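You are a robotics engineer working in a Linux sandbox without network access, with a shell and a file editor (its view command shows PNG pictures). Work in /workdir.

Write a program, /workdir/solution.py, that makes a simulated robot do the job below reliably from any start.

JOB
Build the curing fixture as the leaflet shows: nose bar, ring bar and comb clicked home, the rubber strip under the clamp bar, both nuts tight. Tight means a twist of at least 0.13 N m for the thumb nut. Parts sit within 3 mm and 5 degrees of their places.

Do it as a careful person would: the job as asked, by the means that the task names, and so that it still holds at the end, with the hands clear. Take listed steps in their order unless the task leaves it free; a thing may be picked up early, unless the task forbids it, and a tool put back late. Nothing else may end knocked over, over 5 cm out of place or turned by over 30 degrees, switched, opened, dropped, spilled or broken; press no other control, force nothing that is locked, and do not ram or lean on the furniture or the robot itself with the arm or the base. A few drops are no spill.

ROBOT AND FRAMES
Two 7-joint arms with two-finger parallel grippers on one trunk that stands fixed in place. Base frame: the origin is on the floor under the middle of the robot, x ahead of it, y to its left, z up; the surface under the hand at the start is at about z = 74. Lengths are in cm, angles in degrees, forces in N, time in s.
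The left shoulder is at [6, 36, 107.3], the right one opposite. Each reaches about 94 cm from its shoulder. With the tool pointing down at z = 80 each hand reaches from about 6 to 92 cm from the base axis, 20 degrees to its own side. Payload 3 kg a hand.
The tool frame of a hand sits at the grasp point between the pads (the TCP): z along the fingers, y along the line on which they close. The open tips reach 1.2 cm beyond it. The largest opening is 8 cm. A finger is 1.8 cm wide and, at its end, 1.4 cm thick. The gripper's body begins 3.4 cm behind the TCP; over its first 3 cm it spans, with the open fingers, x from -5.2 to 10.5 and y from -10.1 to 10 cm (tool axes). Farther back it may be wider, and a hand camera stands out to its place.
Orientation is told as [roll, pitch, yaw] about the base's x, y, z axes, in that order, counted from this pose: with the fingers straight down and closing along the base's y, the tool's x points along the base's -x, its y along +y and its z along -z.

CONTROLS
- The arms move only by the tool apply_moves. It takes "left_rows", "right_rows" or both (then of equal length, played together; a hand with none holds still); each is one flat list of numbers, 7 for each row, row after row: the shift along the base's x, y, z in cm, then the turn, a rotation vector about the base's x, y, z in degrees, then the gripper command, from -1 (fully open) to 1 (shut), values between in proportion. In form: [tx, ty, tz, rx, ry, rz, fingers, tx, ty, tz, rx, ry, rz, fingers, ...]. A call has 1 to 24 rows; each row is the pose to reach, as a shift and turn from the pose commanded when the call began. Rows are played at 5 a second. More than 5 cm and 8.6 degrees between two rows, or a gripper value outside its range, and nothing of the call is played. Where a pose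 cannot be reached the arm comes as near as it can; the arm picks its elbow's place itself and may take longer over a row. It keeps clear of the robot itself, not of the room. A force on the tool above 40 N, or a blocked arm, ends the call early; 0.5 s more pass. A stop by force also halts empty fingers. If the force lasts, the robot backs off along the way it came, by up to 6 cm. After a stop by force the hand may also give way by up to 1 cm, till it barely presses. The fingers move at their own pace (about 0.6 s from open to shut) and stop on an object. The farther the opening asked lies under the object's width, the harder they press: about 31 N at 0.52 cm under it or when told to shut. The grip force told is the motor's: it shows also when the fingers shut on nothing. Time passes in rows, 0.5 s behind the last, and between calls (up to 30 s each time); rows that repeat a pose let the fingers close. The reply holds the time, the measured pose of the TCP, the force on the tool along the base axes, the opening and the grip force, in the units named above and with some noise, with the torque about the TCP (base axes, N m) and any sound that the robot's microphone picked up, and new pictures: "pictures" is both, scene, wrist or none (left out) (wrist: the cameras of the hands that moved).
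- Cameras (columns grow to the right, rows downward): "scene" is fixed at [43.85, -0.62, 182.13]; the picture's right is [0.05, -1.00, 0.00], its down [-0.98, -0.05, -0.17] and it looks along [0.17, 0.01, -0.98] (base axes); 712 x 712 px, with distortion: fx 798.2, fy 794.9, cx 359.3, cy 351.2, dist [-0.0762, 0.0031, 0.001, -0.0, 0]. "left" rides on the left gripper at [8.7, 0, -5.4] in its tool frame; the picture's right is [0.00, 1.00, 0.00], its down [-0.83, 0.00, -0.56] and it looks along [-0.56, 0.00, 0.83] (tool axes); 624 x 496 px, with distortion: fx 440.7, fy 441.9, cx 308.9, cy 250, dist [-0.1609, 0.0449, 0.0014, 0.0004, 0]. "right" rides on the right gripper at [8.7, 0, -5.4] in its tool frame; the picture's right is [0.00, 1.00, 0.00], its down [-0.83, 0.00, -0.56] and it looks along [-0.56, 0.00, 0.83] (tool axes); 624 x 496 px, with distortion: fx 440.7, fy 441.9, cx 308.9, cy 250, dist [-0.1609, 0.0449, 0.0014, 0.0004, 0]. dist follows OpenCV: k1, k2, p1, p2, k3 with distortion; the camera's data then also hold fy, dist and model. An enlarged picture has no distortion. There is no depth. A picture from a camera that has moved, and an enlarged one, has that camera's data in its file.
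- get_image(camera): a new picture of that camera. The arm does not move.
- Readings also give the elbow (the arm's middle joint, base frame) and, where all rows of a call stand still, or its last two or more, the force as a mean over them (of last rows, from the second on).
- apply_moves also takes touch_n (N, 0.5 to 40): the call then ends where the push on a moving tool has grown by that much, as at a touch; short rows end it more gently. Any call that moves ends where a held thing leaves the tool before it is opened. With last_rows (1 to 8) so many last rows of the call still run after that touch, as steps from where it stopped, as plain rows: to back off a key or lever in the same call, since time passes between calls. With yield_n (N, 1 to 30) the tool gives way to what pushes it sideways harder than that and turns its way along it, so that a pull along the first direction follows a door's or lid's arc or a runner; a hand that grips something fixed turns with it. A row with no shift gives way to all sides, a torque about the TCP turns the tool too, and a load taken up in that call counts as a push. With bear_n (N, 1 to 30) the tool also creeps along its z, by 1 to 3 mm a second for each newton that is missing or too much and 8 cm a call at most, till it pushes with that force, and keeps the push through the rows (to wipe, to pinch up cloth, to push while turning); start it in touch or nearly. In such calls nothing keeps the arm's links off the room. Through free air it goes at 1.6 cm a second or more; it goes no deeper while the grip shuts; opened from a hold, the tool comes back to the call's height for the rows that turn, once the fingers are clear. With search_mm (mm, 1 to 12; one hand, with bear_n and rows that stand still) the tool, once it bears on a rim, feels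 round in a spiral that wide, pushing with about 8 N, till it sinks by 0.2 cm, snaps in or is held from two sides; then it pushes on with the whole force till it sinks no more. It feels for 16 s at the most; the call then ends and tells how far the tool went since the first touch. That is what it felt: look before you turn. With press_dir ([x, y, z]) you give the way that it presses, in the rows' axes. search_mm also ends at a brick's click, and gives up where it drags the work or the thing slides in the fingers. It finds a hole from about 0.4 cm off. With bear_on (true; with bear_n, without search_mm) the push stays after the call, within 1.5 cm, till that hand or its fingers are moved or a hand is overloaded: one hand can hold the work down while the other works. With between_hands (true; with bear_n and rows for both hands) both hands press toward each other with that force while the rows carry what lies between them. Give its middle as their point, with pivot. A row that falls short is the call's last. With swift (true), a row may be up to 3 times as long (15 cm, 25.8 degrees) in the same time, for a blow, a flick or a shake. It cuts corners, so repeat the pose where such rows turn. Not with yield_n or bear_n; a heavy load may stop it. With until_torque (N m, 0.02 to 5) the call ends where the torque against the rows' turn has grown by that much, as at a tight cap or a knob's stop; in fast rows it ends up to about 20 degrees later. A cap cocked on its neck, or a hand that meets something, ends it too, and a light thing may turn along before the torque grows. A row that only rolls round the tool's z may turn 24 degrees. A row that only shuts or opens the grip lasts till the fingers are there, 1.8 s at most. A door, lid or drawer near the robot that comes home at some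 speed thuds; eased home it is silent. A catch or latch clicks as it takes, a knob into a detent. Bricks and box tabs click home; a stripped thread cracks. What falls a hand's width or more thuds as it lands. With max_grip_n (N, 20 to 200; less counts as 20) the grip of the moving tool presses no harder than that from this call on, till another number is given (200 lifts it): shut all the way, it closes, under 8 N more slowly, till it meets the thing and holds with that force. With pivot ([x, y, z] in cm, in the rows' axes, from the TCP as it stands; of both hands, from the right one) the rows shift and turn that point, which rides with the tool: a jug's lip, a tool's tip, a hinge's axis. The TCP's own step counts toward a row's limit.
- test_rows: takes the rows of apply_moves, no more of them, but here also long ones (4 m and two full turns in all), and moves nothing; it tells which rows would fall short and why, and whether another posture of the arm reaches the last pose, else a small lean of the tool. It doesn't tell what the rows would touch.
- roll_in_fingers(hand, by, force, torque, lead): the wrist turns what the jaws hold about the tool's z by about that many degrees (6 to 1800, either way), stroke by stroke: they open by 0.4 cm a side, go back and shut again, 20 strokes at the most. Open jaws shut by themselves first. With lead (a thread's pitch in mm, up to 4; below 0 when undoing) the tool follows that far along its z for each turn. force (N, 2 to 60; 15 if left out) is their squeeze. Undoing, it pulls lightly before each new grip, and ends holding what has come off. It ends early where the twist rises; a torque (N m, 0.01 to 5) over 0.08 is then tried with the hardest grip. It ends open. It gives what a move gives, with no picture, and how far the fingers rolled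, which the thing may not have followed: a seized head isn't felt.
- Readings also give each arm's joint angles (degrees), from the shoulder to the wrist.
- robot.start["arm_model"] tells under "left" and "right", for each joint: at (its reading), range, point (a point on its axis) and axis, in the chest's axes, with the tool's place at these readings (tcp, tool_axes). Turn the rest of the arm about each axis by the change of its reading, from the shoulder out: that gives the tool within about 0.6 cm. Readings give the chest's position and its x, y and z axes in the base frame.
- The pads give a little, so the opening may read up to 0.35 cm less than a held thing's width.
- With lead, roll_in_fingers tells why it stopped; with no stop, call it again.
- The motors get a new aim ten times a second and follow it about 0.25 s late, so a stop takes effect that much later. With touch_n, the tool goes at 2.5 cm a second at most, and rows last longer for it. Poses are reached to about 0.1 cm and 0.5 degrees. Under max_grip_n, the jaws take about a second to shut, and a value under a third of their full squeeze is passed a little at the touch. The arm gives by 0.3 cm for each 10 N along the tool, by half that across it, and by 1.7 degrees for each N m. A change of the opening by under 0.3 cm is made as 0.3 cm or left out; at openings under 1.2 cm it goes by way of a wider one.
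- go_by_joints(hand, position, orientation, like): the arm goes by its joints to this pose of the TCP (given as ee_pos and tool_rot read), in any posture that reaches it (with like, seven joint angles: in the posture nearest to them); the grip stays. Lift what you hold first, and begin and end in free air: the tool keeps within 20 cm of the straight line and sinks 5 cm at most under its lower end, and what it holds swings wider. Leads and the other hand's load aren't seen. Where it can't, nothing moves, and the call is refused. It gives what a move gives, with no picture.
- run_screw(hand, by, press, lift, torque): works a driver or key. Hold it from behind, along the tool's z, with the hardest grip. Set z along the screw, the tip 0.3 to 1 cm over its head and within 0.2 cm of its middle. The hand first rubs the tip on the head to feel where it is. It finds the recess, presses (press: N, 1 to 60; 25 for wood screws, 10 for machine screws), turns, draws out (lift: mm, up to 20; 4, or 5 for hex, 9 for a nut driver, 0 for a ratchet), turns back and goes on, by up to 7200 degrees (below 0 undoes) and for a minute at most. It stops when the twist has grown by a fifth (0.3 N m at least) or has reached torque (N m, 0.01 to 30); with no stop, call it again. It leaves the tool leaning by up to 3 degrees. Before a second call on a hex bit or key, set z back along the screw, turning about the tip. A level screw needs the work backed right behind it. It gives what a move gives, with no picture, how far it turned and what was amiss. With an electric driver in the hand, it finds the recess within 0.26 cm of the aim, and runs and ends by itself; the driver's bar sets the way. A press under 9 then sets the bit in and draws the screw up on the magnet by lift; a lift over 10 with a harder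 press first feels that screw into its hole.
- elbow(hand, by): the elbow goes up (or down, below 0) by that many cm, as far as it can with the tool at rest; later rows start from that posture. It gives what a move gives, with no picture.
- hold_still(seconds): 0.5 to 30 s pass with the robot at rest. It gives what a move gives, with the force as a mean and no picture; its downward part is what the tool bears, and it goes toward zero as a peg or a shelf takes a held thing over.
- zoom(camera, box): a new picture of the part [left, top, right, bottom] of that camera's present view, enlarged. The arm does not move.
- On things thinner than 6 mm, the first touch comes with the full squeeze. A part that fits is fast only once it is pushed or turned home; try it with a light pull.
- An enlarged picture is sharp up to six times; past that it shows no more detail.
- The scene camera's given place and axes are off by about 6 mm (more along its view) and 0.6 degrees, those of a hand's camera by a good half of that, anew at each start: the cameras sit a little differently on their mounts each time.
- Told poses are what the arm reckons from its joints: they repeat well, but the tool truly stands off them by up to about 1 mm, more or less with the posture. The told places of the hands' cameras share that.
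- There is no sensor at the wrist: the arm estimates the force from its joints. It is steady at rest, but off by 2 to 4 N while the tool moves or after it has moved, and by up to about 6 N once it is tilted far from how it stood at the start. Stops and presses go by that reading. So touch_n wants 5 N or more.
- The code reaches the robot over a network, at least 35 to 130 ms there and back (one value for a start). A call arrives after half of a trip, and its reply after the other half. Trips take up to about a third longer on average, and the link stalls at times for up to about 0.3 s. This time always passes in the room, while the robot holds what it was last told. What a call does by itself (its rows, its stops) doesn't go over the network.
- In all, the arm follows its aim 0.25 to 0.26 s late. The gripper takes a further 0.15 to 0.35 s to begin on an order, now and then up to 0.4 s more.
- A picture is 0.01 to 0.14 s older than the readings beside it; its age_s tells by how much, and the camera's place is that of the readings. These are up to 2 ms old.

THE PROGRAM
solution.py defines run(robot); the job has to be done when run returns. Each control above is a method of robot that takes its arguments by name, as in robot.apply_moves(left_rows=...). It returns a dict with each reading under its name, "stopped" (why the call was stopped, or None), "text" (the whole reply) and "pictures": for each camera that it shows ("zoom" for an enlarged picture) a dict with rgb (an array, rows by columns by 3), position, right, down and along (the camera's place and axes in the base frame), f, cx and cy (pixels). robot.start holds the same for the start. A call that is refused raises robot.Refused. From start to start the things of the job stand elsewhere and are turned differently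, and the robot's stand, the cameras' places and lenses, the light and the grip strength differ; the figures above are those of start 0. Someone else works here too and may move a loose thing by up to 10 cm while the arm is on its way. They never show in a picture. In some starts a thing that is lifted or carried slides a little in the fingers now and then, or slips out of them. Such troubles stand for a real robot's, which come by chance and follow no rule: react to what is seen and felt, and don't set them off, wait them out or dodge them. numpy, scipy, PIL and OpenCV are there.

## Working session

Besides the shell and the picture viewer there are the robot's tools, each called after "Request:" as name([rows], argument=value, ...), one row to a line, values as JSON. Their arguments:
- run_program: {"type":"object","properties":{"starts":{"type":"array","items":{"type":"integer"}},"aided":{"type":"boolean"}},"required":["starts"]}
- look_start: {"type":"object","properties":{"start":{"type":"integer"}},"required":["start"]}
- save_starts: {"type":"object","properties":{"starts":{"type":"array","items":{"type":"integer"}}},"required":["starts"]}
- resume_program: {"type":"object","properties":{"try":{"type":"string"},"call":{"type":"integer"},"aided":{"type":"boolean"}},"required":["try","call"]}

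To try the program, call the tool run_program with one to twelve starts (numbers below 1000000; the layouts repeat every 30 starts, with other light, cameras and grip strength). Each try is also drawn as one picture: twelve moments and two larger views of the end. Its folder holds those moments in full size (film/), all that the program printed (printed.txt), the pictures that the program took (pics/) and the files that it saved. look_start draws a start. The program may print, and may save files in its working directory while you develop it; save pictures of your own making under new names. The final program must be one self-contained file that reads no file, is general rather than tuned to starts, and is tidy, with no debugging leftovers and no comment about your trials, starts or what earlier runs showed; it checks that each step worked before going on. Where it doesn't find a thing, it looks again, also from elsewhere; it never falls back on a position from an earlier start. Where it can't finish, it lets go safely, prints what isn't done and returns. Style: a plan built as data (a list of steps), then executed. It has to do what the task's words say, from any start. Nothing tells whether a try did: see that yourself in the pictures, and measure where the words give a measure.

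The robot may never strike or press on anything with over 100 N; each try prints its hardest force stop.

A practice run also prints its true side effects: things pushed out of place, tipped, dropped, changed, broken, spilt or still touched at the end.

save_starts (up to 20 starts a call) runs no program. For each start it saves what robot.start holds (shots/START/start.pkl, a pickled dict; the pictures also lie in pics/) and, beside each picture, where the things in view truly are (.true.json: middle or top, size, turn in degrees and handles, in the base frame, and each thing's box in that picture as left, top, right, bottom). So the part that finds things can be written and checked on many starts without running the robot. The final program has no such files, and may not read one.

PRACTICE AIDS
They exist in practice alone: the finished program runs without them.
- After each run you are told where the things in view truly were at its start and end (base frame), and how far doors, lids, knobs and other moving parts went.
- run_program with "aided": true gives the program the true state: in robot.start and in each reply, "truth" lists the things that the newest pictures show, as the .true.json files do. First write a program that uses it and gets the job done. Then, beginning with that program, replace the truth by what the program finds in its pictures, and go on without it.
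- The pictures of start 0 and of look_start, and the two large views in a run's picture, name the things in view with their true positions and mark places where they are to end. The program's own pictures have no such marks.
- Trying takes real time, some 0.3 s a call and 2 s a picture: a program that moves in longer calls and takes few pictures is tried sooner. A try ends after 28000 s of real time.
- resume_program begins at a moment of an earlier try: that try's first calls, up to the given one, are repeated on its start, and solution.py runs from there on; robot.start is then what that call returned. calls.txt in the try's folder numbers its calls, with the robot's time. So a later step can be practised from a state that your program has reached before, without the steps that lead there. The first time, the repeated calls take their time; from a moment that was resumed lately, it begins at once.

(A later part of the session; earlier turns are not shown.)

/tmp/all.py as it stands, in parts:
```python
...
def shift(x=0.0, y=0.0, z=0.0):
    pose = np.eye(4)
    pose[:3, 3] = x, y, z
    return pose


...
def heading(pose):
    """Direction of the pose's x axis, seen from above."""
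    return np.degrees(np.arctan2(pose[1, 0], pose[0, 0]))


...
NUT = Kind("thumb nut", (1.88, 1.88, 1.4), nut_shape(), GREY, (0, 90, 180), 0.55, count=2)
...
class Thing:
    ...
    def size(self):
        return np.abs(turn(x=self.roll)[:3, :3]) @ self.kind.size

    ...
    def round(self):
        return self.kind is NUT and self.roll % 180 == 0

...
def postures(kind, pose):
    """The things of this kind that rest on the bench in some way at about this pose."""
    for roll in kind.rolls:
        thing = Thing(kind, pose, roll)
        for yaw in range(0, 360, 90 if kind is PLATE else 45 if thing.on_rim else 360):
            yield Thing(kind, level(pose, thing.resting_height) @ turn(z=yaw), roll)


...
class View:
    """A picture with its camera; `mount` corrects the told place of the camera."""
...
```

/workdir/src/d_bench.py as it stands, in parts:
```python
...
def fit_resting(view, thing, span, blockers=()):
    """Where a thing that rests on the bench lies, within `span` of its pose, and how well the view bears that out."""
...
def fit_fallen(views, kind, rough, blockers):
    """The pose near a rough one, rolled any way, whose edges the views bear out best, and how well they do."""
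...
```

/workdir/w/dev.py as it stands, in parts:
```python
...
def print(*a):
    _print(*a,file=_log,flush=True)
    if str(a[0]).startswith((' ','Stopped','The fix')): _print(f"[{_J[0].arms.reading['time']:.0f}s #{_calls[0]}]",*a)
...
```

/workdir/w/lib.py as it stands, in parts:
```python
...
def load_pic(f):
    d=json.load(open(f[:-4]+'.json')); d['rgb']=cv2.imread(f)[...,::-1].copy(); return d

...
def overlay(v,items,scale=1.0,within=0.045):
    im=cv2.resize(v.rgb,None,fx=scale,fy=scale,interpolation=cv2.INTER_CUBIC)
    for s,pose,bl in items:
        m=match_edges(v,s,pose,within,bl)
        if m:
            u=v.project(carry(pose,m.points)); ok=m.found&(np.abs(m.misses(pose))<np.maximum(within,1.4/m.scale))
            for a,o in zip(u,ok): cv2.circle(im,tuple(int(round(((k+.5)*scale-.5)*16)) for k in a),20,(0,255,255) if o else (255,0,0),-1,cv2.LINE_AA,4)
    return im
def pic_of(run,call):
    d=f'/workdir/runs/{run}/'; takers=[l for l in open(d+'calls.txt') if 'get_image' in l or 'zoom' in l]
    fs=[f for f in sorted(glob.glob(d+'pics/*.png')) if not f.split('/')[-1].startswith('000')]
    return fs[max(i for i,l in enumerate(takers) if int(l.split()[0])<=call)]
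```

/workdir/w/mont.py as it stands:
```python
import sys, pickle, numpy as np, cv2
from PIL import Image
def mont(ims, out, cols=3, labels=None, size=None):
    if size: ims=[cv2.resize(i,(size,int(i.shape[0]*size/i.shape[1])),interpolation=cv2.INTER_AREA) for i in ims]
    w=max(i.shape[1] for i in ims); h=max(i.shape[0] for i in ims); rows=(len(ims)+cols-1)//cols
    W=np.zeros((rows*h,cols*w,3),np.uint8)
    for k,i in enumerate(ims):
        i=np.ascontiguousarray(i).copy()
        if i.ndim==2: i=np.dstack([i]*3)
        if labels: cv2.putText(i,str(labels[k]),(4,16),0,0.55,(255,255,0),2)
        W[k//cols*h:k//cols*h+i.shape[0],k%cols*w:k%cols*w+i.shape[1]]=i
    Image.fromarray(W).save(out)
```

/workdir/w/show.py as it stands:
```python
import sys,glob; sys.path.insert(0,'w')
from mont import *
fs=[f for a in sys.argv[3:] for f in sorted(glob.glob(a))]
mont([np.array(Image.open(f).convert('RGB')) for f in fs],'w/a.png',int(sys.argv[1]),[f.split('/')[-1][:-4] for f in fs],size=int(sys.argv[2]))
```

Request:
run_program(starts=[250,251,252,253,254,255,256,257,258,259])

```text
start 250: the program ran to its end; ended at 1070 s after 541 calls; force stops 0; side effects: none; picture: runs/049_start250/film.png
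truly, at the start (base frame, cm): fixture plate middle [69.0, -2.3, 76.6], turned 92.0 degrees; rubber strip middle [66.4, 22.5, 74.4], turned -166.0 degrees; clamp bar middle [58.7, -6.1, 74.4], turned 105.0 degrees; slotted nose bar middle [65.0, -23.1, 74.4], turned -65.0 degrees; brass ring bar middle [70.2, 12.1, 74.4], turned 47.0 degrees; cord comb middle [47.6, 0.8, 74.5], turned 19.0 degrees; thumb nut middle [57.7, -21.7, 74.7], turned -52.0 degrees; thumb nut middle [77.4, 9.2, 74.7], turned 81.0 degrees; blue connector middle [69.0, 38.0, 77.2], turned -90.0 degrees; beige connector middle [69.0, 41.2, 77.2], turned -90.0 degrees; blue connector middle [69.0, 44.4, 77.2], turned -90.0 degrees; teal connector middle [69.0, 47.6, 77.2], turned -90.0 degrees; connector rack middle [69.0, 46.0, 74.8], turned -90.0 degrees; holder knob middle [78.5, 50.0, 75.4], turned -90.0 degrees; leaflet middle [93.1, 0.1, 87.3], turned -92.0 degrees
truly, at the end (base frame, cm): fixture plate middle [46.0, -9.5, 76.6], turned -10.0 degrees; rubber strip middle [45.1, -14.2, 77.1], turned -10.0 degrees; clamp bar middle [45.2, -14.1, 77.9], turned -10.0 degrees; slotted nose bar middle [46.9, -4.8, 77.2], turned 170.0 degrees; brass ring bar middle [46.3, -7.9, 77.2], turned -10.0 degrees; cord comb middle [45.8, -10.9, 77.7], turned -10.0 degrees; thumb nut middle [49.3, -14.9, 79.0], turned 130.0 degrees; thumb nut middle [41.1, -13.4, 79.0], turned -143.0 degrees; blue connector middle [69.0, 38.0, 77.2], turned -90.0 degrees; beige connector middle [69.0, 41.2, 77.2], turned -90.0 degrees; connector rack middle [69.0, 46.0, 74.8], turned -90.0 degrees
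find the plate and the parts
stand the plate where both hands reach it
check the left camera against the plate
check the right camera against the plate
lay the nose bar on its pins
click the nose bar home
lay the ring bar on its pins
click the ring bar home
stand the comb in its pocket
click the comb home
lay the rubber strip over the studs
lay the clamp bar on the strip
set the first nut on its stud
run the first nut down
set the second nut on its stud
run the second nut down
tighten the first nut
tighten the second nut
try the first nut again
make sure that all catches still hold
take the hands clear
The fixture is built.

start 251: the program ran to its end; ended at 1271 s after 634 calls; force stops 0; side effects: none; picture: runs/049_start251/film.png
truly, at the start (base frame, cm): fixture plate middle [49.2, -18.4, 76.6], turned -99.0 degrees; rubber strip middle [61.7, 4.6, 74.4], turned -3.0 degrees; clamp bar middle [63.4, -9.2, 74.4], turned 62.0 degrees; slotted nose bar middle [68.7, -36.3, 74.4], turned -124.0 degrees; brass ring bar middle [54.6, 10.9, 74.4], turned 137.0 degrees; cord comb middle [50.4, -44.0, 74.5], turned 53.0 degrees; thumb nut middle [62.8, -19.8, 74.7], turned -175.0 degrees; thumb nut middle [73.8, -20.7, 74.7], turned 62.0 degrees; blue connector middle [64.0, 28.0, 77.2], turned -90.0 degrees; beige connector middle [64.0, 31.2, 77.2], turned -90.0 degrees; blue connector middle [64.0, 34.4, 77.2], turned -90.0 degrees; teal connector middle [64.0, 37.6, 77.2], turned -90.0 degrees; connector rack middle [64.0, 36.0, 74.8], turned -90.0 degrees; beige connector middle [64.0, 40.8, 77.2], turned -90.0 degrees; holder knob middle [73.5, 40.0, 75.4], turned -90.0 degrees
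truly, at the end (base frame, cm): fixture plate middle [45.8, -3.7, 76.6], turned 178.0 degrees; rubber strip middle [46.0, 1.0, 77.1], turned -2.0 degrees; clamp bar middle [46.0, 1.0, 77.9], turned -2.0 degrees; slotted nose bar middle [45.7, -8.5, 77.2], turned 178.0 degrees; brass ring bar middle [45.8, -5.3, 77.2], turned -2.0 degrees; cord comb middle [45.9, -2.3, 77.7], turned -2.0 degrees; thumb nut middle [41.8, 1.1, 79.0], turned 108.0 degrees; thumb nut middle [50.2, 0.9, 79.0], turned -34.0 degrees; blue connector middle [64.0, 34.4, 77.2], turned -90.0 degrees; beige connector middle [64.0, 31.2, 77.2], turned -90.0 degrees; blue connector middle [64.0, 28.0, 77.2], turned -90.0 degrees; connector rack middle [64.0, 36.0, 74.8], turned -90.0 degrees; leaflet middle [90.1, -21.1, 87.3], turned -85.0 degrees; leaflet middle [91.3, 56.0, 87.3], turned -90.0 degrees
find the plate and the parts
stand the plate where both hands reach it
  the plate slipped out of the right hand
  the plate slipped out of the right hand
check the left camera against the plate
check the right camera against the plate
lay the nose bar on its pins
  the right hand shut to 0.0 cm on a part of 2.0 cm
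click the nose bar home
lay the ring bar on its pins
  the ring bar slipped out of the left hand
click the ring bar home
stand the comb in its pocket
  the comb slipped out of the right hand
click the comb home
lay the rubber strip over the studs
lay the clamp bar on the strip
set the first nut on its stud
run the first nut down
set the second nut on its stud
  the thumb nut slipped out of the right hand
run the second nut down
tighten the first nut
tighten the second nut
try the first nut again
make sure that all catches still hold
take the hands clear
The fixture is built.

start 252: the program ran to its end; ended at 1148 s after 600 calls; force stops 0; side effects: none; picture: runs/049_start252/film.png
truly, at the start (base frame, cm): fixture plate middle [56.6, -9.9, 76.6], turned -107.0 degrees; rubber strip middle [56.5, 6.4, 74.4], turned 159.0 degrees; clamp bar middle [71.0, 9.6, 74.4], turned 80.0 degrees; slotted nose bar middle [71.8, -22.7, 74.4], turned -16.0 degrees; brass ring bar middle [58.7, -1.0, 74.4], turned -179.0 degrees; cord comb middle [70.6, -10.9, 74.5], turned -96.0 degrees; thumb nut middle [65.7, -33.9, 74.7], turned -25.0 degrees; thumb nut middle [77.0, -30.0, 74.7], turned -95.0 degrees; blue connector middle [69.0, 28.0, 77.2], turned -90.0 degrees; beige connector middle [69.0, 31.2, 77.2], turned -90.0 degrees; blue connector middle [69.0, 34.4, 77.2], turned -90.0 degrees; teal connector middle [69.0, 37.6, 77.2], turned -90.0 degrees; connector rack middle [69.0, 36.0, 74.8], turned -90.0 degrees; beige connector middle [69.0, 40.8, 77.2], turned -90.0 degrees
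truly, at the end (base frame, cm): fixture plate middle [46.0, -6.7, 76.6], turned 175.0 degrees; rubber strip middle [46.4, -1.9, 77.1], turned 175.0 degrees; clamp bar middle [46.4, -2.0, 77.9], turned 175.0 degrees; slotted nose bar middle [45.5, -11.4, 77.2], turned -5.0 degrees; brass ring bar middle [45.8, -8.2, 77.2], turned 175.0 degrees; cord comb middle [46.1, -5.3, 77.7], turned 174.0 degrees; thumb nut middle [50.6, -2.4, 79.0], turned -119.0 degrees; thumb nut middle [42.3, -1.6, 79.0], turned -152.0 degrees; teal connector middle [69.0, 37.6, 77.2], turned -90.0 degrees; blue connector middle [69.0, 34.4, 77.2], turned -90.0 degrees; beige connector middle [69.0, 31.2, 77.2], turned -90.0 degrees; blue connector middle [69.0, 28.0, 77.2], turned -90.0 degrees; connector rack middle [69.0, 36.0, 74.8], turned -90.0 degrees; holder knob middle [78.5, 40.0, 75.4], turned -90.0 degrees
find the plate and the parts
stand the plate where both hands reach it
check the left camera against the plate
check the right camera against the plate
lay the nose bar on its pins
click the nose bar home
lay the ring bar on its pins
click the ring bar home
stand the comb in its pocket
click the comb home
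lay the rubber strip over the studs
lay the clamp bar on the strip
set the first nut on its stud
run the first nut down
set the second nut on its stud
run the second nut down
tighten the first nut
tighten the second nut
try the first nut again
make sure that all catches still hold
take the hands clear
The fixture is built.

start 253: the program ran to its end; ended at 1267 s after 627 calls; force stops 0; side effects: none; picture: runs/049_start253/film.png
truly, at the start (base frame, cm): fixture plate middle [67.3, -7.2, 76.6], turned 125.0 degrees; rubber strip middle [58.1, 10.2, 74.4], turned 138.0 degrees; clamp bar middle [40.5, -0.2, 74.4], turned 12.0 degrees; slotted nose bar middle [55.9, -39.5, 74.4], turned 96.0 degrees; brass ring bar middle [52.2, -7.1, 74.4], turned 127.0 degrees; cord comb middle [50.0, -34.0, 74.5], turned 100.0 degrees; thumb nut middle [59.0, -20.8, 74.7], turned -51.0 degrees; thumb nut middle [64.6, -18.5, 74.7], turned -11.0 degrees; blue connector middle [64.0, 28.0, 77.2], turned -90.0 degrees; beige connector middle [64.0, 31.2, 77.2], turned -90.0 degrees; blue connector middle [64.0, 34.4, 77.2], turned -90.0 degrees; teal connector middle [64.0, 37.6, 77.2], turned -90.0 degrees; leaflet middle [90.6, -8.8, 87.3], turned -80.0 degrees; connector rack middle [64.0, 36.0, 74.8], turned -90.0 degrees; beige connector middle [64.0, 40.8, 77.2], turned -90.0 degrees; holder knob middle [73.5, 40.0, 75.4], turned -90.0 degrees
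truly, at the end (base frame, cm): fixture plate middle [52.8, -3.1, 76.6], turned -13.0 degrees; rubber strip middle [51.7, -7.7, 77.1], turned 166.0 degrees; clamp bar middle [51.7, -7.7, 77.9], turned 166.0 degrees; slotted nose bar middle [53.9, 1.6, 77.2], turned -13.0 degrees; brass ring bar middle [53.2, -1.5, 77.2], turned 167.0 degrees; cord comb middle [52.5, -4.5, 77.7], turned -13.0 degrees; thumb nut middle [47.6, -6.7, 79.0], turned -50.0 degrees; thumb nut middle [55.8, -8.6, 79.0], turned 171.0 degrees; connector rack middle [64.0, 36.0, 74.8], turned -90.0 degrees
find the plate and the parts
stand the plate where both hands reach it
check the left camera against the plate
check the right camera against the plate
lay the nose bar on its pins
click the nose bar home
lay the ring bar on its pins
click the ring bar home
stand the comb in its pocket
click the comb home
lay the rubber strip over the studs
lay the clamp bar on the strip
set the first nut on its stud
run the first nut down
set the second nut on its stud
run the second nut down
tighten the first nut
tighten the second nut
try the first nut again
make sure that all catches still hold
take the hands clear
The fixture is built.

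start 254: the program ran to its end; ended at 1103 s after 545 calls; force stops 0; side effects: none; picture: runs/049_start254/film.png
truly, at the start (base frame, cm): fixture plate middle [69.8, -4.0, 76.6], turned -70.0 degrees; rubber strip middle [61.8, 22.8, 74.4], turned 7.0 degrees; clamp bar middle [76.1, 16.1, 74.4], turned -82.0 degrees; slotted nose bar middle [48.0, -24.5, 74.4], turned -104.0 degrees; brass ring bar middle [58.1, 13.3, 74.4], turned -124.0 degrees; cord comb middle [51.3, -2.4, 74.5], turned 16.0 degrees; thumb nut middle [59.1, -30.7, 74.7], turned -59.0 degrees; thumb nut middle [70.7, -18.3, 74.7], turned -166.0 degrees; blue connector middle [69.0, 38.0, 77.2], turned -90.0 degrees; beige connector middle [69.0, 41.2, 77.2], turned -90.0 degrees; blue connector middle [69.0, 44.4, 77.2], turned -90.0 degrees; teal connector middle [69.0, 47.6, 77.2], turned -90.0 degrees; connector rack middle [69.0, 46.0, 74.8], turned -90.0 degrees; beige connector middle [69.0, 50.8, 77.2], turned -90.0 degrees; teal connector middle [69.0, 54.0, 77.2], turned -90.0 degrees
truly, at the end (base frame, cm): fixture plate middle [45.5, 9.2, 76.6], turned -10.0 degrees; rubber strip middle [44.7, 4.5, 77.1], turned -10.0 degrees; clamp bar middle [44.7, 4.6, 77.9], turned -10.0 degrees; slotted nose bar middle [46.3, 13.9, 77.2], turned -10.0 degrees; brass ring bar middle [45.7, 10.8, 77.2], turned -10.0 degrees; cord comb middle [45.2, 7.8, 77.7], turned 170.0 degrees; thumb nut middle [48.8, 3.9, 79.0], turned 175.0 degrees; thumb nut middle [40.5, 5.3, 79.0], turned -164.0 degrees; blue connector middle [69.0, 38.0, 77.2], turned -90.0 degrees; beige connector middle [69.0, 41.2, 77.2], turned -90.0 degrees; blue connector middle [69.0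, 44.4, 77.2], turned -90.0 degrees; teal connector middle [69.0, 47.6, 77.2], turned -90.0 degrees; beige connector middle [69.0, 50.8, 77.2], turned -90.0 degrees; connector rack middle [69.0, 46.0, 74.8], turned -90.0 degrees; teal connector middle [69.0, 54.0, 77.2], turned -90.0 degrees; holder knob middle [78.5, 50.0, 75.4], turned -90.0 degrees
find the plate and the parts
stand the plate where both hands reach it
check the left camera against the plate
check the right camera against the plate
lay the nose bar on its pins
click the nose bar home
lay the ring bar on its pins
click the ring bar home
stand the comb in its pocket
  the comb slipped out of the right hand
click the comb home
lay the rubber strip over the studs
lay the clamp bar on the strip
set the first nut on its stud
run the first nut down
set the second nut on its stud
run the second nut down
tighten the first nut
tighten the second nut
try the first nut again
make sure that all catches still hold
take the hands clear
The fixture is built.

start 255: the program ran to its end; ended at 1264 s after 640 calls; force stops 0; side effects: none; picture: runs/049_start255/film.png
truly, at the start (base frame, cm): fixture plate middle [70.7, -20.7, 76.6], turned -2.0 degrees; rubber strip middle [56.1, 0.6, 74.4], turned 10.0 degrees; clamp bar middle [77.0, 12.8, 74.4], turned 131.0 degrees; slotted nose bar middle [77.8, -33.8, 74.4], turned 74.0 degrees; brass ring bar middle [76.0, -2.6, 74.4], turned -127.0 degrees; cord comb middle [67.0, -32.3, 74.5], turned -40.0 degrees; thumb nut middle [73.4, -11.4, 74.7], turned -162.0 degrees; thumb nut middle [51.5, -30.1, 74.7], turned -165.0 degrees; blue connector middle [69.0, 28.0, 77.2], turned -90.0 degrees; beige connector middle [69.0, 31.2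, 77.2], turned -90.0 degrees; blue connector middle [69.0, 34.4, 77.2], turned -90.0 degrees; teal connector middle [69.0, 37.6, 77.2], turned -90.0 degrees; connector rack middle [69.0, 36.0, 74.8], turned -90.0 degrees; beige connector middle [69.0, 40.8, 77.2], turned -90.0 degrees; holder knob middle [78.5, 40.0, 75.4], turned -90.0 degrees; teal connector middle [69.0, 44.0, 77.2], turned -90.0 degrees
truly, at the end (base frame, cm): fixture plate middle [47.0, 9.3, 76.6], turned 173.0 degrees; rubber strip middle [47.5, 14.0, 77.1], turned 173.0 degrees; clamp bar middle [47.5, 13.9, 77.9], turned 173.0 degrees; slotted nose bar middle [46.4, 4.5, 77.2], turned 173.0 degrees; brass ring bar middle [46.8, 7.7, 77.2], turned -7.0 degrees; cord comb middle [47.1, 10.7, 77.7], turned 173.0 degrees; thumb nut middle [51.7, 13.5, 79.0], turned 67.0 degrees; thumb nut middle [43.3, 14.5, 79.0], turned 115.0 degrees; teal connector middle [69.0, 37.6, 77.2], turned -90.0 degrees; blue connector middle [69.0, 34.4, 77.2], turned -90.0 degrees; beige connector middle [69.0, 40.8, 77.2], turned -90.0 degrees; beige connector middle [69.0, 31.2, 77.2], turned -90.0 degrees; teal connector middle [69.0, 44.0, 77.2], turned -90.0 degrees; connector rack middle [69.0, 36.0, 74.8], turned -90.0 degrees; holder knob middle [78.5, 40.0, 75.4], turned -90.0 degrees; polishing holder middle [72.0, 56.0, 77.2], turned -90.0 degrees
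find the plate and the parts
stand the plate where both hands reach it
check the left camera against the plate
check the right camera against the plate
lay the nose bar on its pins
  the nose bar slipped out of the right hand
click the nose bar home
lay the ring bar on its pins
  the ring bar slipped out of the right hand
click the ring bar home
stand the comb in its pocket
click the comb home
lay the rubber strip over the studs
lay the clamp bar on the strip
set the first nut on its stud
run the first nut down
set the second nut on its stud
run the second nut down
tighten the first nut
tighten the second nut
try the first nut again
make sure that all catches still hold
take the hands clear
The fixture is built.

start 256: the program ran to its end; ended at 1109 s after 569 calls; force stops 0; side effects: none; picture: runs/049_start256/film.png
truly, at the start (base frame, cm): fixture plate middle [62.3, -7.5, 76.6], turned 153.0 degrees; rubber strip middle [54.5, 20.9, 74.4], turned 58.0 degrees; clamp bar middle [65.5, 19.8, 74.4], turned -111.0 degrees; slotted nose bar middle [40.3, -18.5, 74.4], turned 30.0 degrees; brass ring bar middle [64.0, 7.1, 74.4], turned -9.0 degrees; cord comb middle [52.1, -25.8, 74.5], turned -30.0 degrees; thumb nut middle [68.0, -31.4, 74.7], turned 163.0 degrees; thumb nut middle [56.6, -19.8, 74.7], turned -83.0 degrees; blue connector middle [59.0, 38.0, 77.2], turned -90.0 degrees; beige connector middle [59.0, 41.2, 77.2], turned -90.0 degrees; blue connector middle [59.0, 44.4, 77.2], turned -90.0 degrees; teal connector middle [59.0, 47.6, 77.2], turned -90.0 degrees; leaflet middle [85.2, 2.6, 87.3], turned -92.0 degrees; connector rack middle [59.0, 46.0, 74.8], turned -90.0 degrees; beige connector middle [59.0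, 50.8, 77.2], turned -90.0 degrees
truly, at the end (base frame, cm): fixture plate middle [47.1, 0.0, 76.6], turned -11.0 degrees; rubber strip middle [46.3, -4.7, 77.1], turned 169.0 degrees; clamp bar middle [46.3, -4.6, 77.9], turned -10.0 degrees; slotted nose bar middle [48.0, 4.7, 77.2], turned 169.0 degrees; brass ring bar middle [47.4, 1.6, 77.2], turned -11.0 degrees; cord comb middle [46.8, -1.4, 77.7], turned -10.0 degrees; thumb nut middle [50.4, -5.4, 79.0], turned 14.0 degrees; thumb nut middle [42.1, -3.9, 79.0], turned -141.0 degrees; blue connector middle [59.0, 38.0, 77.2], turned -90.0 degrees; beige connector middle [59.0, 41.2, 77.2], turned -90.0 degrees; blue connector middle [59.0, 44.4, 77.2], turned -90.0 degrees; connector rack middle [59.0, 46.0, 74.8], turned -90.0 degrees
find the plate and the parts
stand the plate where both hands reach it
check the left camera against the plate
check the right camera against the plate
lay the nose bar on its pins
click the nose bar home
lay the ring bar on its pins
click the ring bar home
stand the comb in its pocket
click the comb home
lay the rubber strip over the studs
lay the clamp bar on the strip
set the first nut on its stud
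run the first nut down
set the second nut on its stud
run the second nut down
tighten the first nut
tighten the second nut
try the first nut again
make sure that all catches still hold
take the hands clear
The fixture is built.

start 257: the program ran to its end; ended at 4379 s after 1777 calls; force stops 2, the hardest at 40 N; side effects: none; picture: runs/049_start257/film.png
truly, at the start (base frame, cm): fixture plate middle [61.1, 2.6, 76.6], turned -176.0 degrees; rubber strip middle [57.5, 19.2, 74.4], turned 28.0 degrees; clamp bar middle [63.0, 25.9, 74.4], turned 10.0 degrees; slotted nose bar middle [42.6, 22.1, 74.4], turned -147.0 degrees; brass ring bar middle [41.2, 8.0, 74.4], turned -75.0 degrees; cord comb middle [53.4, -11.2, 74.5], turned -13.0 degrees; thumb nut middle [61.9, -8.7, 74.7], turned -65.0 degrees; thumb nut middle [51.8, 1.3, 74.7], turned 78.0 degrees; blue connector middle [59.0, 48.0, 77.2], turned -90.0 degrees; beige connector middle [59.0, 51.2, 77.2], turned -90.0 degrees; blue connector middle [59.0, 54.4, 77.2], turned -90.0 degrees; teal connector middle [59.0, 57.6, 77.2], turned -90.0 degrees; connector rack middle [59.0, 56.0, 74.8], turned -90.0 degrees; beige connector middle [59.0, 60.8, 77.2], turned -90.0 degrees; holder knob middle [68.5, 60.0, 75.4], turned -90.0 degrees; teal connector middle [59.0, 64.0, 77.2], turned -90.0 degrees
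truly, at the end (base frame, cm): fixture plate middle [51.6, 4.2, 76.6], turned 178.0 degrees; rubber strip middle [51.8, 8.9, 77.1], turned 177.0 degrees; clamp bar middle [51.8, 8.9, 77.9], turned -3.0 degrees; slotted nose bar middle [51.4, -0.6, 77.2], turned 178.0 degrees; brass ring bar middle [51.5, 2.6, 77.2], turned 178.0 degrees; cord comb middle [51.7, 5.6, 77.7], turned 178.0 degrees; thumb nut middle [56.0, 8.7, 79.0], turned -168.0 degrees; thumb nut middle [47.6, 9.0, 79.0], turned 18.0 degrees; blue connector middle [59.0, 48.0, 77.2], turned -90.0 degrees; beige connector middle [59.0, 51.2, 77.2], turned -90.0 degrees; blue connector middle [59.0, 54.4, 77.2], turned -90.0 degrees; teal connector middle [59.0, 57.6, 77.2], turned -90.0 degrees; connector rack middle [59.0, 56.0, 74.8], turned -90.0 degrees; beige connector middle [59.0, 60.8, 77.2], turned -90.0 degrees; holder knob middle [68.5, 60.0, 75.4], turned -90.0 degrees; teal connector middle [59.0, 64.0, 77.2], turned -90.0 degrees
find the plate and the parts
stand the plate where both hands reach it
  the thumb nut slipped out of the right hand
  the thumb nut is nowhere to be seen
  the thumb nut is nowhere to be seen
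  the left hand shut to 0.0 cm on a part of 1.9 cm
  the plate cannot be brought to a free place
check the left camera against the plate
check the right camera against the plate
lay the nose bar on its pins
click the nose bar home
lay the ring bar on its pins
click the ring bar home
stand the comb in its pocket
click the comb home
lay the rubber strip over the studs
lay the clamp bar on the strip
  the clamp bar slipped out of the left hand
set the first nut on its stud
run the first nut down
set the second nut on its stud
  the thumb nut is not where it was
run the second nut down
tighten the first nut
tighten the second nut
try the first nut again
make sure that all catches still hold
take the hands clear
The fixture is built.

start 258: the program ran to its end; ended at 1022 s after 504 calls; force stops 0; side effects: none; picture: runs/049_start258/film.png
truly, at the start (base frame, cm): fixture plate middle [59.5, 4.7, 76.6], turned 62.0 degrees; rubber strip middle [60.0, 28.4, 74.4], turned 126.0 degrees; clamp bar middle [75.4, 26.5, 74.4], turned 157.0 degrees; slotted nose bar middle [46.2, 1.2, 74.4], turned 77.0 degrees; brass ring bar middle [63.1, 18.6, 74.4], turned -161.0 degrees; cord comb middle [55.3, -12.6, 74.5], turned 19.0 degrees; thumb nut middle [43.8, 18.5, 74.7], turned -77.0 degrees; thumb nut middle [62.8, -17.4, 74.7], turned -161.0 degrees; beige connector middle [59.0, 46.2, 77.2], turned -90.0 degrees; blue connector middle [59.0, 49.4, 77.2], turned -90.0 degrees; blue connector middle [59.0, 43.0, 77.2], turned -90.0 degrees; teal connector middle [59.0, 52.6, 77.2], turned -90.0 degrees; beige connector middle [59.0, 55.8, 77.2], turned -90.0 degrees; teal connector middle [59.0, 59.0, 77.2], turned -90.0 degrees; connector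 rack middle [59.0, 51.0, 74.8], turned -90.0 degrees; holder knob middle [68.5, 55.0, 75.4], turned -90.0 degrees
truly, at the end (base frame, cm): fixture plate middle [56.6, -0.5, 76.6], turned 178.0 degrees; rubber strip middle [56.7, 4.3, 77.1], turned 178.0 degrees; clamp bar middle [56.8, 4.2, 77.9], turned 178.0 degrees; slotted nose bar middle [56.5, -5.3, 77.2], turned -2.0 degrees; brass ring bar middle [56.6, -2.1, 77.2], turned 178.0 degrees; cord comb middle [56.7, 0.9, 77.7], turned -2.0 degrees; thumb nut middle [61.0, 4.1, 79.0], turned 101.0 degrees; thumb nut middle [52.6, 4.4, 79.0], turned 147.0 degrees; connector rack middle [59.0, 51.0, 74.8], turned -90.0 degrees; beige connector middle [59.0, 55.8, 77.2], turned -90.0 degrees; teal connector middle [59.0, 59.0, 77.2], turned -90.0 degrees; polishing holder middle [62.0, 71.0, 77.2], turned -90.0 degrees
find the plate and the parts
stand the plate where both hands reach it
check the left camera against the plate
check the right camera against the plate
lay the nose bar on its pins
click the nose bar home
lay the ring bar on its pins
click the ring bar home
stand the comb in its pocket
click the comb home
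lay the rubber strip over the studs
lay the clamp bar on the strip
set the first nut on its stud
run the first nut down
set the second nut on its stud
run the second nut down
tighten the first nut
tighten the second nut
try the first nut again
make sure that all catches still hold
take the hands clear
The fixture is built.

start 259: the program ran to its end; ended at 1047 s after 537 calls; force stops 0; side effects: none; picture: runs/049_start259/film.png
truly, at the start (base frame, cm): fixture plate middle [78.0, -4.4, 76.6], turned -75.0 degrees; rubber strip middle [56.8, 0.1, 74.4], turned 114.0 degrees; clamp bar middle [79.5, 14.4, 74.4], turned -139.0 degrees; slotted nose bar middle [80.0, -23.7, 74.4], turned -147.0 degrees; brass ring bar middle [65.3, 8.9, 74.4], turned 77.0 degrees; cord comb middle [57.8, -14.2, 74.5], turned -66.0 degrees; thumb nut middle [63.5, -21.7, 74.7], turned -80.0 degrees; thumb nut middle [65.5, -7.1, 74.7], turned -33.0 degrees; blue connector middle [74.0, 38.0, 77.2], turned -90.0 degrees; beige connector middle [74.0, 41.2, 77.2], turned -90.0 degrees; blue connector middle [74.0, 44.4, 77.2], turned -90.0 degrees; teal connector middle [74.0, 47.6, 77.2], turned -90.0 degrees; connector rack middle [74.0, 46.0, 74.8], turned -90.0 degrees; beige connector middle [74.0, 50.8, 77.2], turned -90.0 degrees
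truly, at the end (base frame, cm): fixture plate middle [49.9, 3.7, 76.6], turned -179.0 degrees; rubber strip middle [49.9, 8.5, 77.1], turned 1.0 degrees; clamp bar middle [49.9, 8.5, 77.9], turned 1.0 degrees; slotted nose bar middle [50.0, -1.1, 77.2], turned -179.0 degrees; brass ring bar middle [50.0, 2.1, 77.2], turned -179.0 degrees; cord comb middle [49.9, 5.1, 77.7], turned -179.0 degrees; thumb nut middle [45.6, 8.4, 79.0], turned -158.0 degrees; thumb nut middle [54.0, 8.5, 79.0], turned 174.0 degrees; blue connector middle [74.0, 38.0, 77.2], turned -90.0 degrees; beige connector middle [74.0, 41.2, 77.2], turned -90.0 degrees; connector rack middle [74.0, 46.0, 74.8], turned -90.0 degrees
find the plate and the parts
stand the plate where both hands reach it
check the left camera against the plate
check the right camera against the plate
lay the nose bar on its pins
  the right hand shut to 0.0 cm on a part of 2.0 cm
click the nose bar home
lay the ring bar on its pins
click the ring bar home
stand the comb in its pocket
click the comb home
lay the rubber strip over the studs
lay the clamp bar on the strip
set the first nut on its stud
run the first nut down
set the second nut on its stud
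run the second nut down
tighten the first nut
tighten the second nut
try the first nut again
make sure that all catches still hold
take the hands clear
The fixture is built.
```

```bash
cd /workdir; ls runs/049_start257/film; python3 w/show.py 4 400 'runs/049_start257/film/*.png'; awk '{print $1,$2,$4}' runs/049_start257/calls.txt | sed -n 25,75p | tr '\n' ';'; ls runs/049_start257/pics | wc -l
```

```text
00_0s.png
01_75s.png
02_133s.png
03_380s.png
04_742s.png
05_1078s.png
06_1478s.png
07_1843s.png
08_2558s.png
09_3498s.png
10_3880s.png
11_4379s.png
25 37.0 apply_moves;26 37.1 zoom;27 39.2 apply_moves;28 40.9 apply_moves;29 41.7 apply_moves;30 43.2 apply_moves;31 43.3 get_image;32 44.4 apply_moves;33 48.8 apply_moves;34 49.9 apply_moves;35 53.5 apply_moves;36 56.8 apply_moves;37 56.9 get_image;38 57.2 zoom;39 59.6 zoom;40 63.5 apply_moves;41 66.5 apply_moves;42 66.6 get_image;43 66.8 zoom;44 69.6 apply_moves;45 69.7 get_image;46 71.3 apply_moves;47 71.3 get_image;48 71.6 zoom;49 74.7 apply_moves;50 74.8 get_image;51 75.0 zoom;52 78.5 apply_moves;53 81.3 apply_moves;54 81.4 get_image;55 81.8 zoom;56 85.2 apply_moves;57 85.2 get_image;58 87.0 apply_moves;59 87.1 get_image;60 87.4 zoom;61 90.5 apply_moves;62 90.6 get_image;63 90.8 zoom;64 93.4 apply_moves;65 93.4 get_image;66 93.8 zoom;67 96.9 apply_moves;68 97.0 get_image;69 99.5 apply_moves;70 99.5 get_image;71 102.7 apply_moves;72 106.1 apply_moves;73 106.2 get_image;74 106.4 zoom;75 109.5 apply_moves;1142
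```

View /workdir/w/a.png

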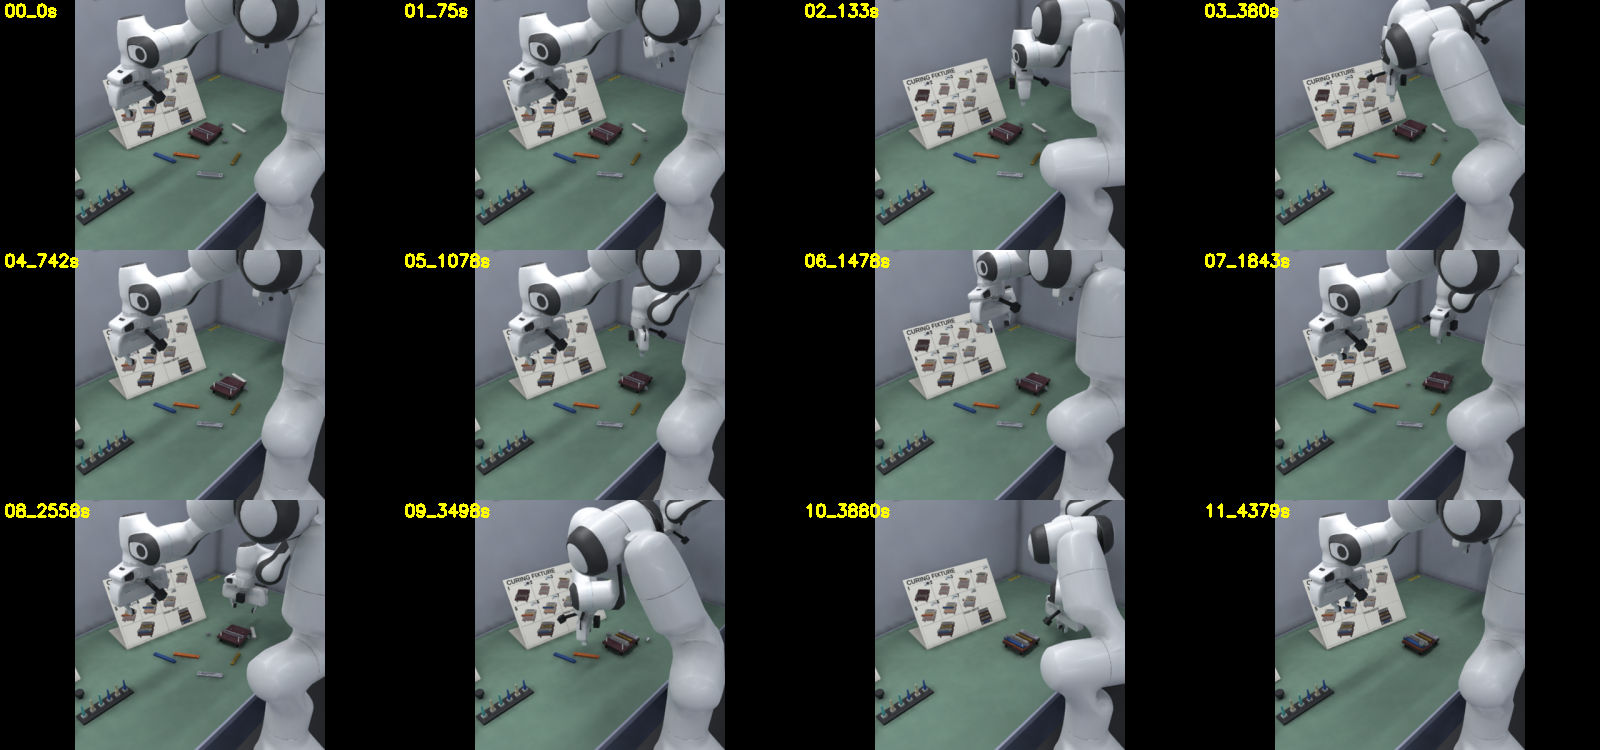

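```bash
cd /workdir/w; cat > t257.py <<'EOF'
from lib import *
import subprocess
fs=[pic_of('049_start257',c) for c in (31,37,38,39,42,43)]
print(fs)
mont([cv2.imread(f)[...,::-1] for f in fs],'a.png',3,[f.split('/')[-1] for f in fs],size=500)
EOF
python3 t257.py
```

```text
['/workdir/runs/049_start257/pics/037_right.png', '/workdir/runs/049_start257/pics/046_left.png', '/workdir/runs/049_start257/pics/047_zoom.png', '/workdir/runs/049_start257/pics/048_zoom.png', '/workdir/runs/049_start257/pics/052_right.png', '/workdir/runs/049_start257/pics/053_zoom.png']
```

View /workdir/w/a.png

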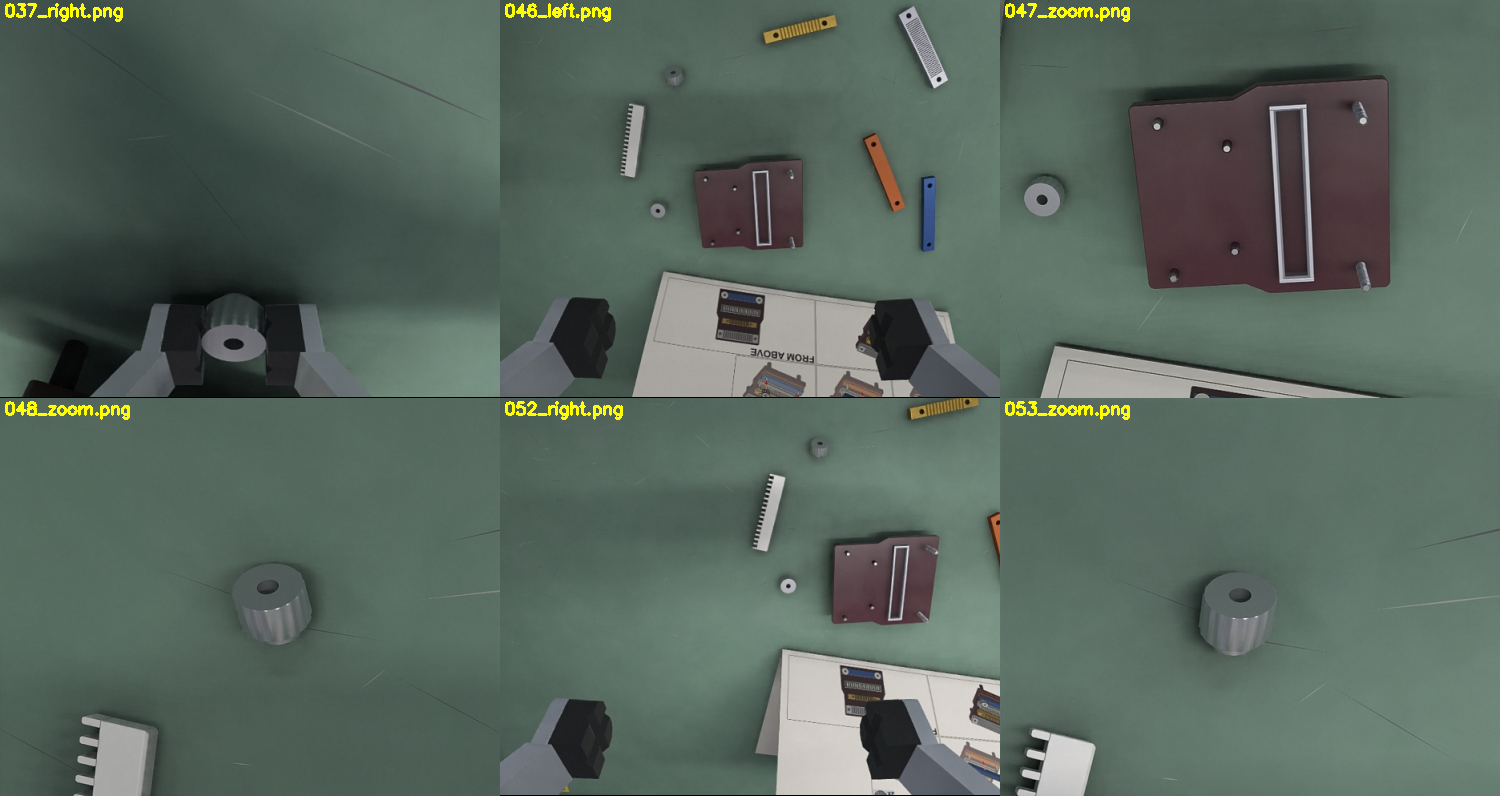

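```bash
cd /workdir/w; cat nutpost.py | head -40; cat > t257b.py <<'EOF'
from lib import *
ims=[]
for n in ('048','053'):
    v=View(load_pic(f'/workdir/runs/049_start257/pics/{n}_zoom.png'),np.eye(4))
    px={'048':(272*v.size[0]/500,(604-398)*v.size[1]/398),'053':(238*v.size[0]/500,(613-398)*v.size[1]/398)}[n]
    w=v.pose[:3,:3]@np.r_[(np.array(px)-v.centre)/v.focal,1]; p=v.pose[:3,3]+w*(74.87-v.pose[2,3])/w[2]
    pose,score=fit_fallen([v],NUT,shift(*p),[])
    print(n,p,pose[:3,3],'tilt',np.degrees(np.arccos(pose[2,2])),score)
    for t in postures(NUT,shift(*p)):
        q,s=fit_resting(v,t,.75); print('  ',t.roll,round(heading(t.pose)),round(s,2),end='')
    print()
    ims.append(overlay(v,[(NUT.shape,pose,())]))
mont(ims,'a.png',2,['048','053'],size=600)
EOF
OMP_NUM_THREADS=1 python3 t257b.py
```

```text
from lib import *
import lib
lib.HANDICAPS.clear()
ims=[]
for f in sorted(glob.glob('/workdir/runs/039_start154/n*.pkl'))+sorted(glob.glob('/workdir/runs/040_start154/n*.pkl')):
    d=pickle.load(open(f,'rb')); v=View.__new__(View); v.__dict__=d['view']; t=d['truth']; c=np.array(t['centre'])
    res={}; t0=time.time()
    for th in postures(NUT,shift(*c+[.2,-.2,0])):
        p,s=fit_resting(v,th,.75)
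        if s>res.get(th.roll,(0,))[0]: res[th.roll]=(s,p,th)
    best=max(res.values(),key=lambda r:r[0])
    print(f[-22:],'d %.0f'%np.linalg.norm(v.pose[:3,3]-c),'tilt',t['tilt'],'yaw',t['yaw'],{k:round(float(r[0]),2) for k,r in res.items()},'h%.0f'%heading(res[90][1]),(best[1][:2,3]-c[:2]),'%.1f'%(time.time()-t0))
    im=overlay(v,[(best[2].shape,best[1],())]); m=np.int32(v.project(c)); h=int(1.8*v.focal[0]/np.linalg.norm(v.pose[:3,3]-c)); m=np.clip(m,h,v.size-h); ims.append(cv2.resize(im[m[1]-h:m[1]+h,m[0]-h:m[0]+h],(170,170)))
while len(ims)%8: ims.append(0*ims[0])
cv2.imwrite('a.png',np.vstack([np.hstack(ims[k:k+8]) for k in range(0,len(ims),8)])[...,::-1])
048 [46.3  -5.85 74.87] [46.41 -5.77 75.1 ] tilt 52.395307754783616 0.9140625
   0 0 0.35   90 0 0.27   90 45 0.23   90 90 0.2   90 135 0.14   90 180 0.21   90 -135 0.19   90 -90 0.22   90 -45 0.22   180 0 0.29
053 [46.33 -6.3  74.87] [46.46 -6.34 74.86] tilt 52.119051813640084 0.96875
   0 0 0.33   90 0 0.31   90 45 0.19   90 90 0.19   90 135 0.34   90 180 0.42   90 -135 0.36   90 -90 0.35   90 -45 0.22   180 0 0.37
```

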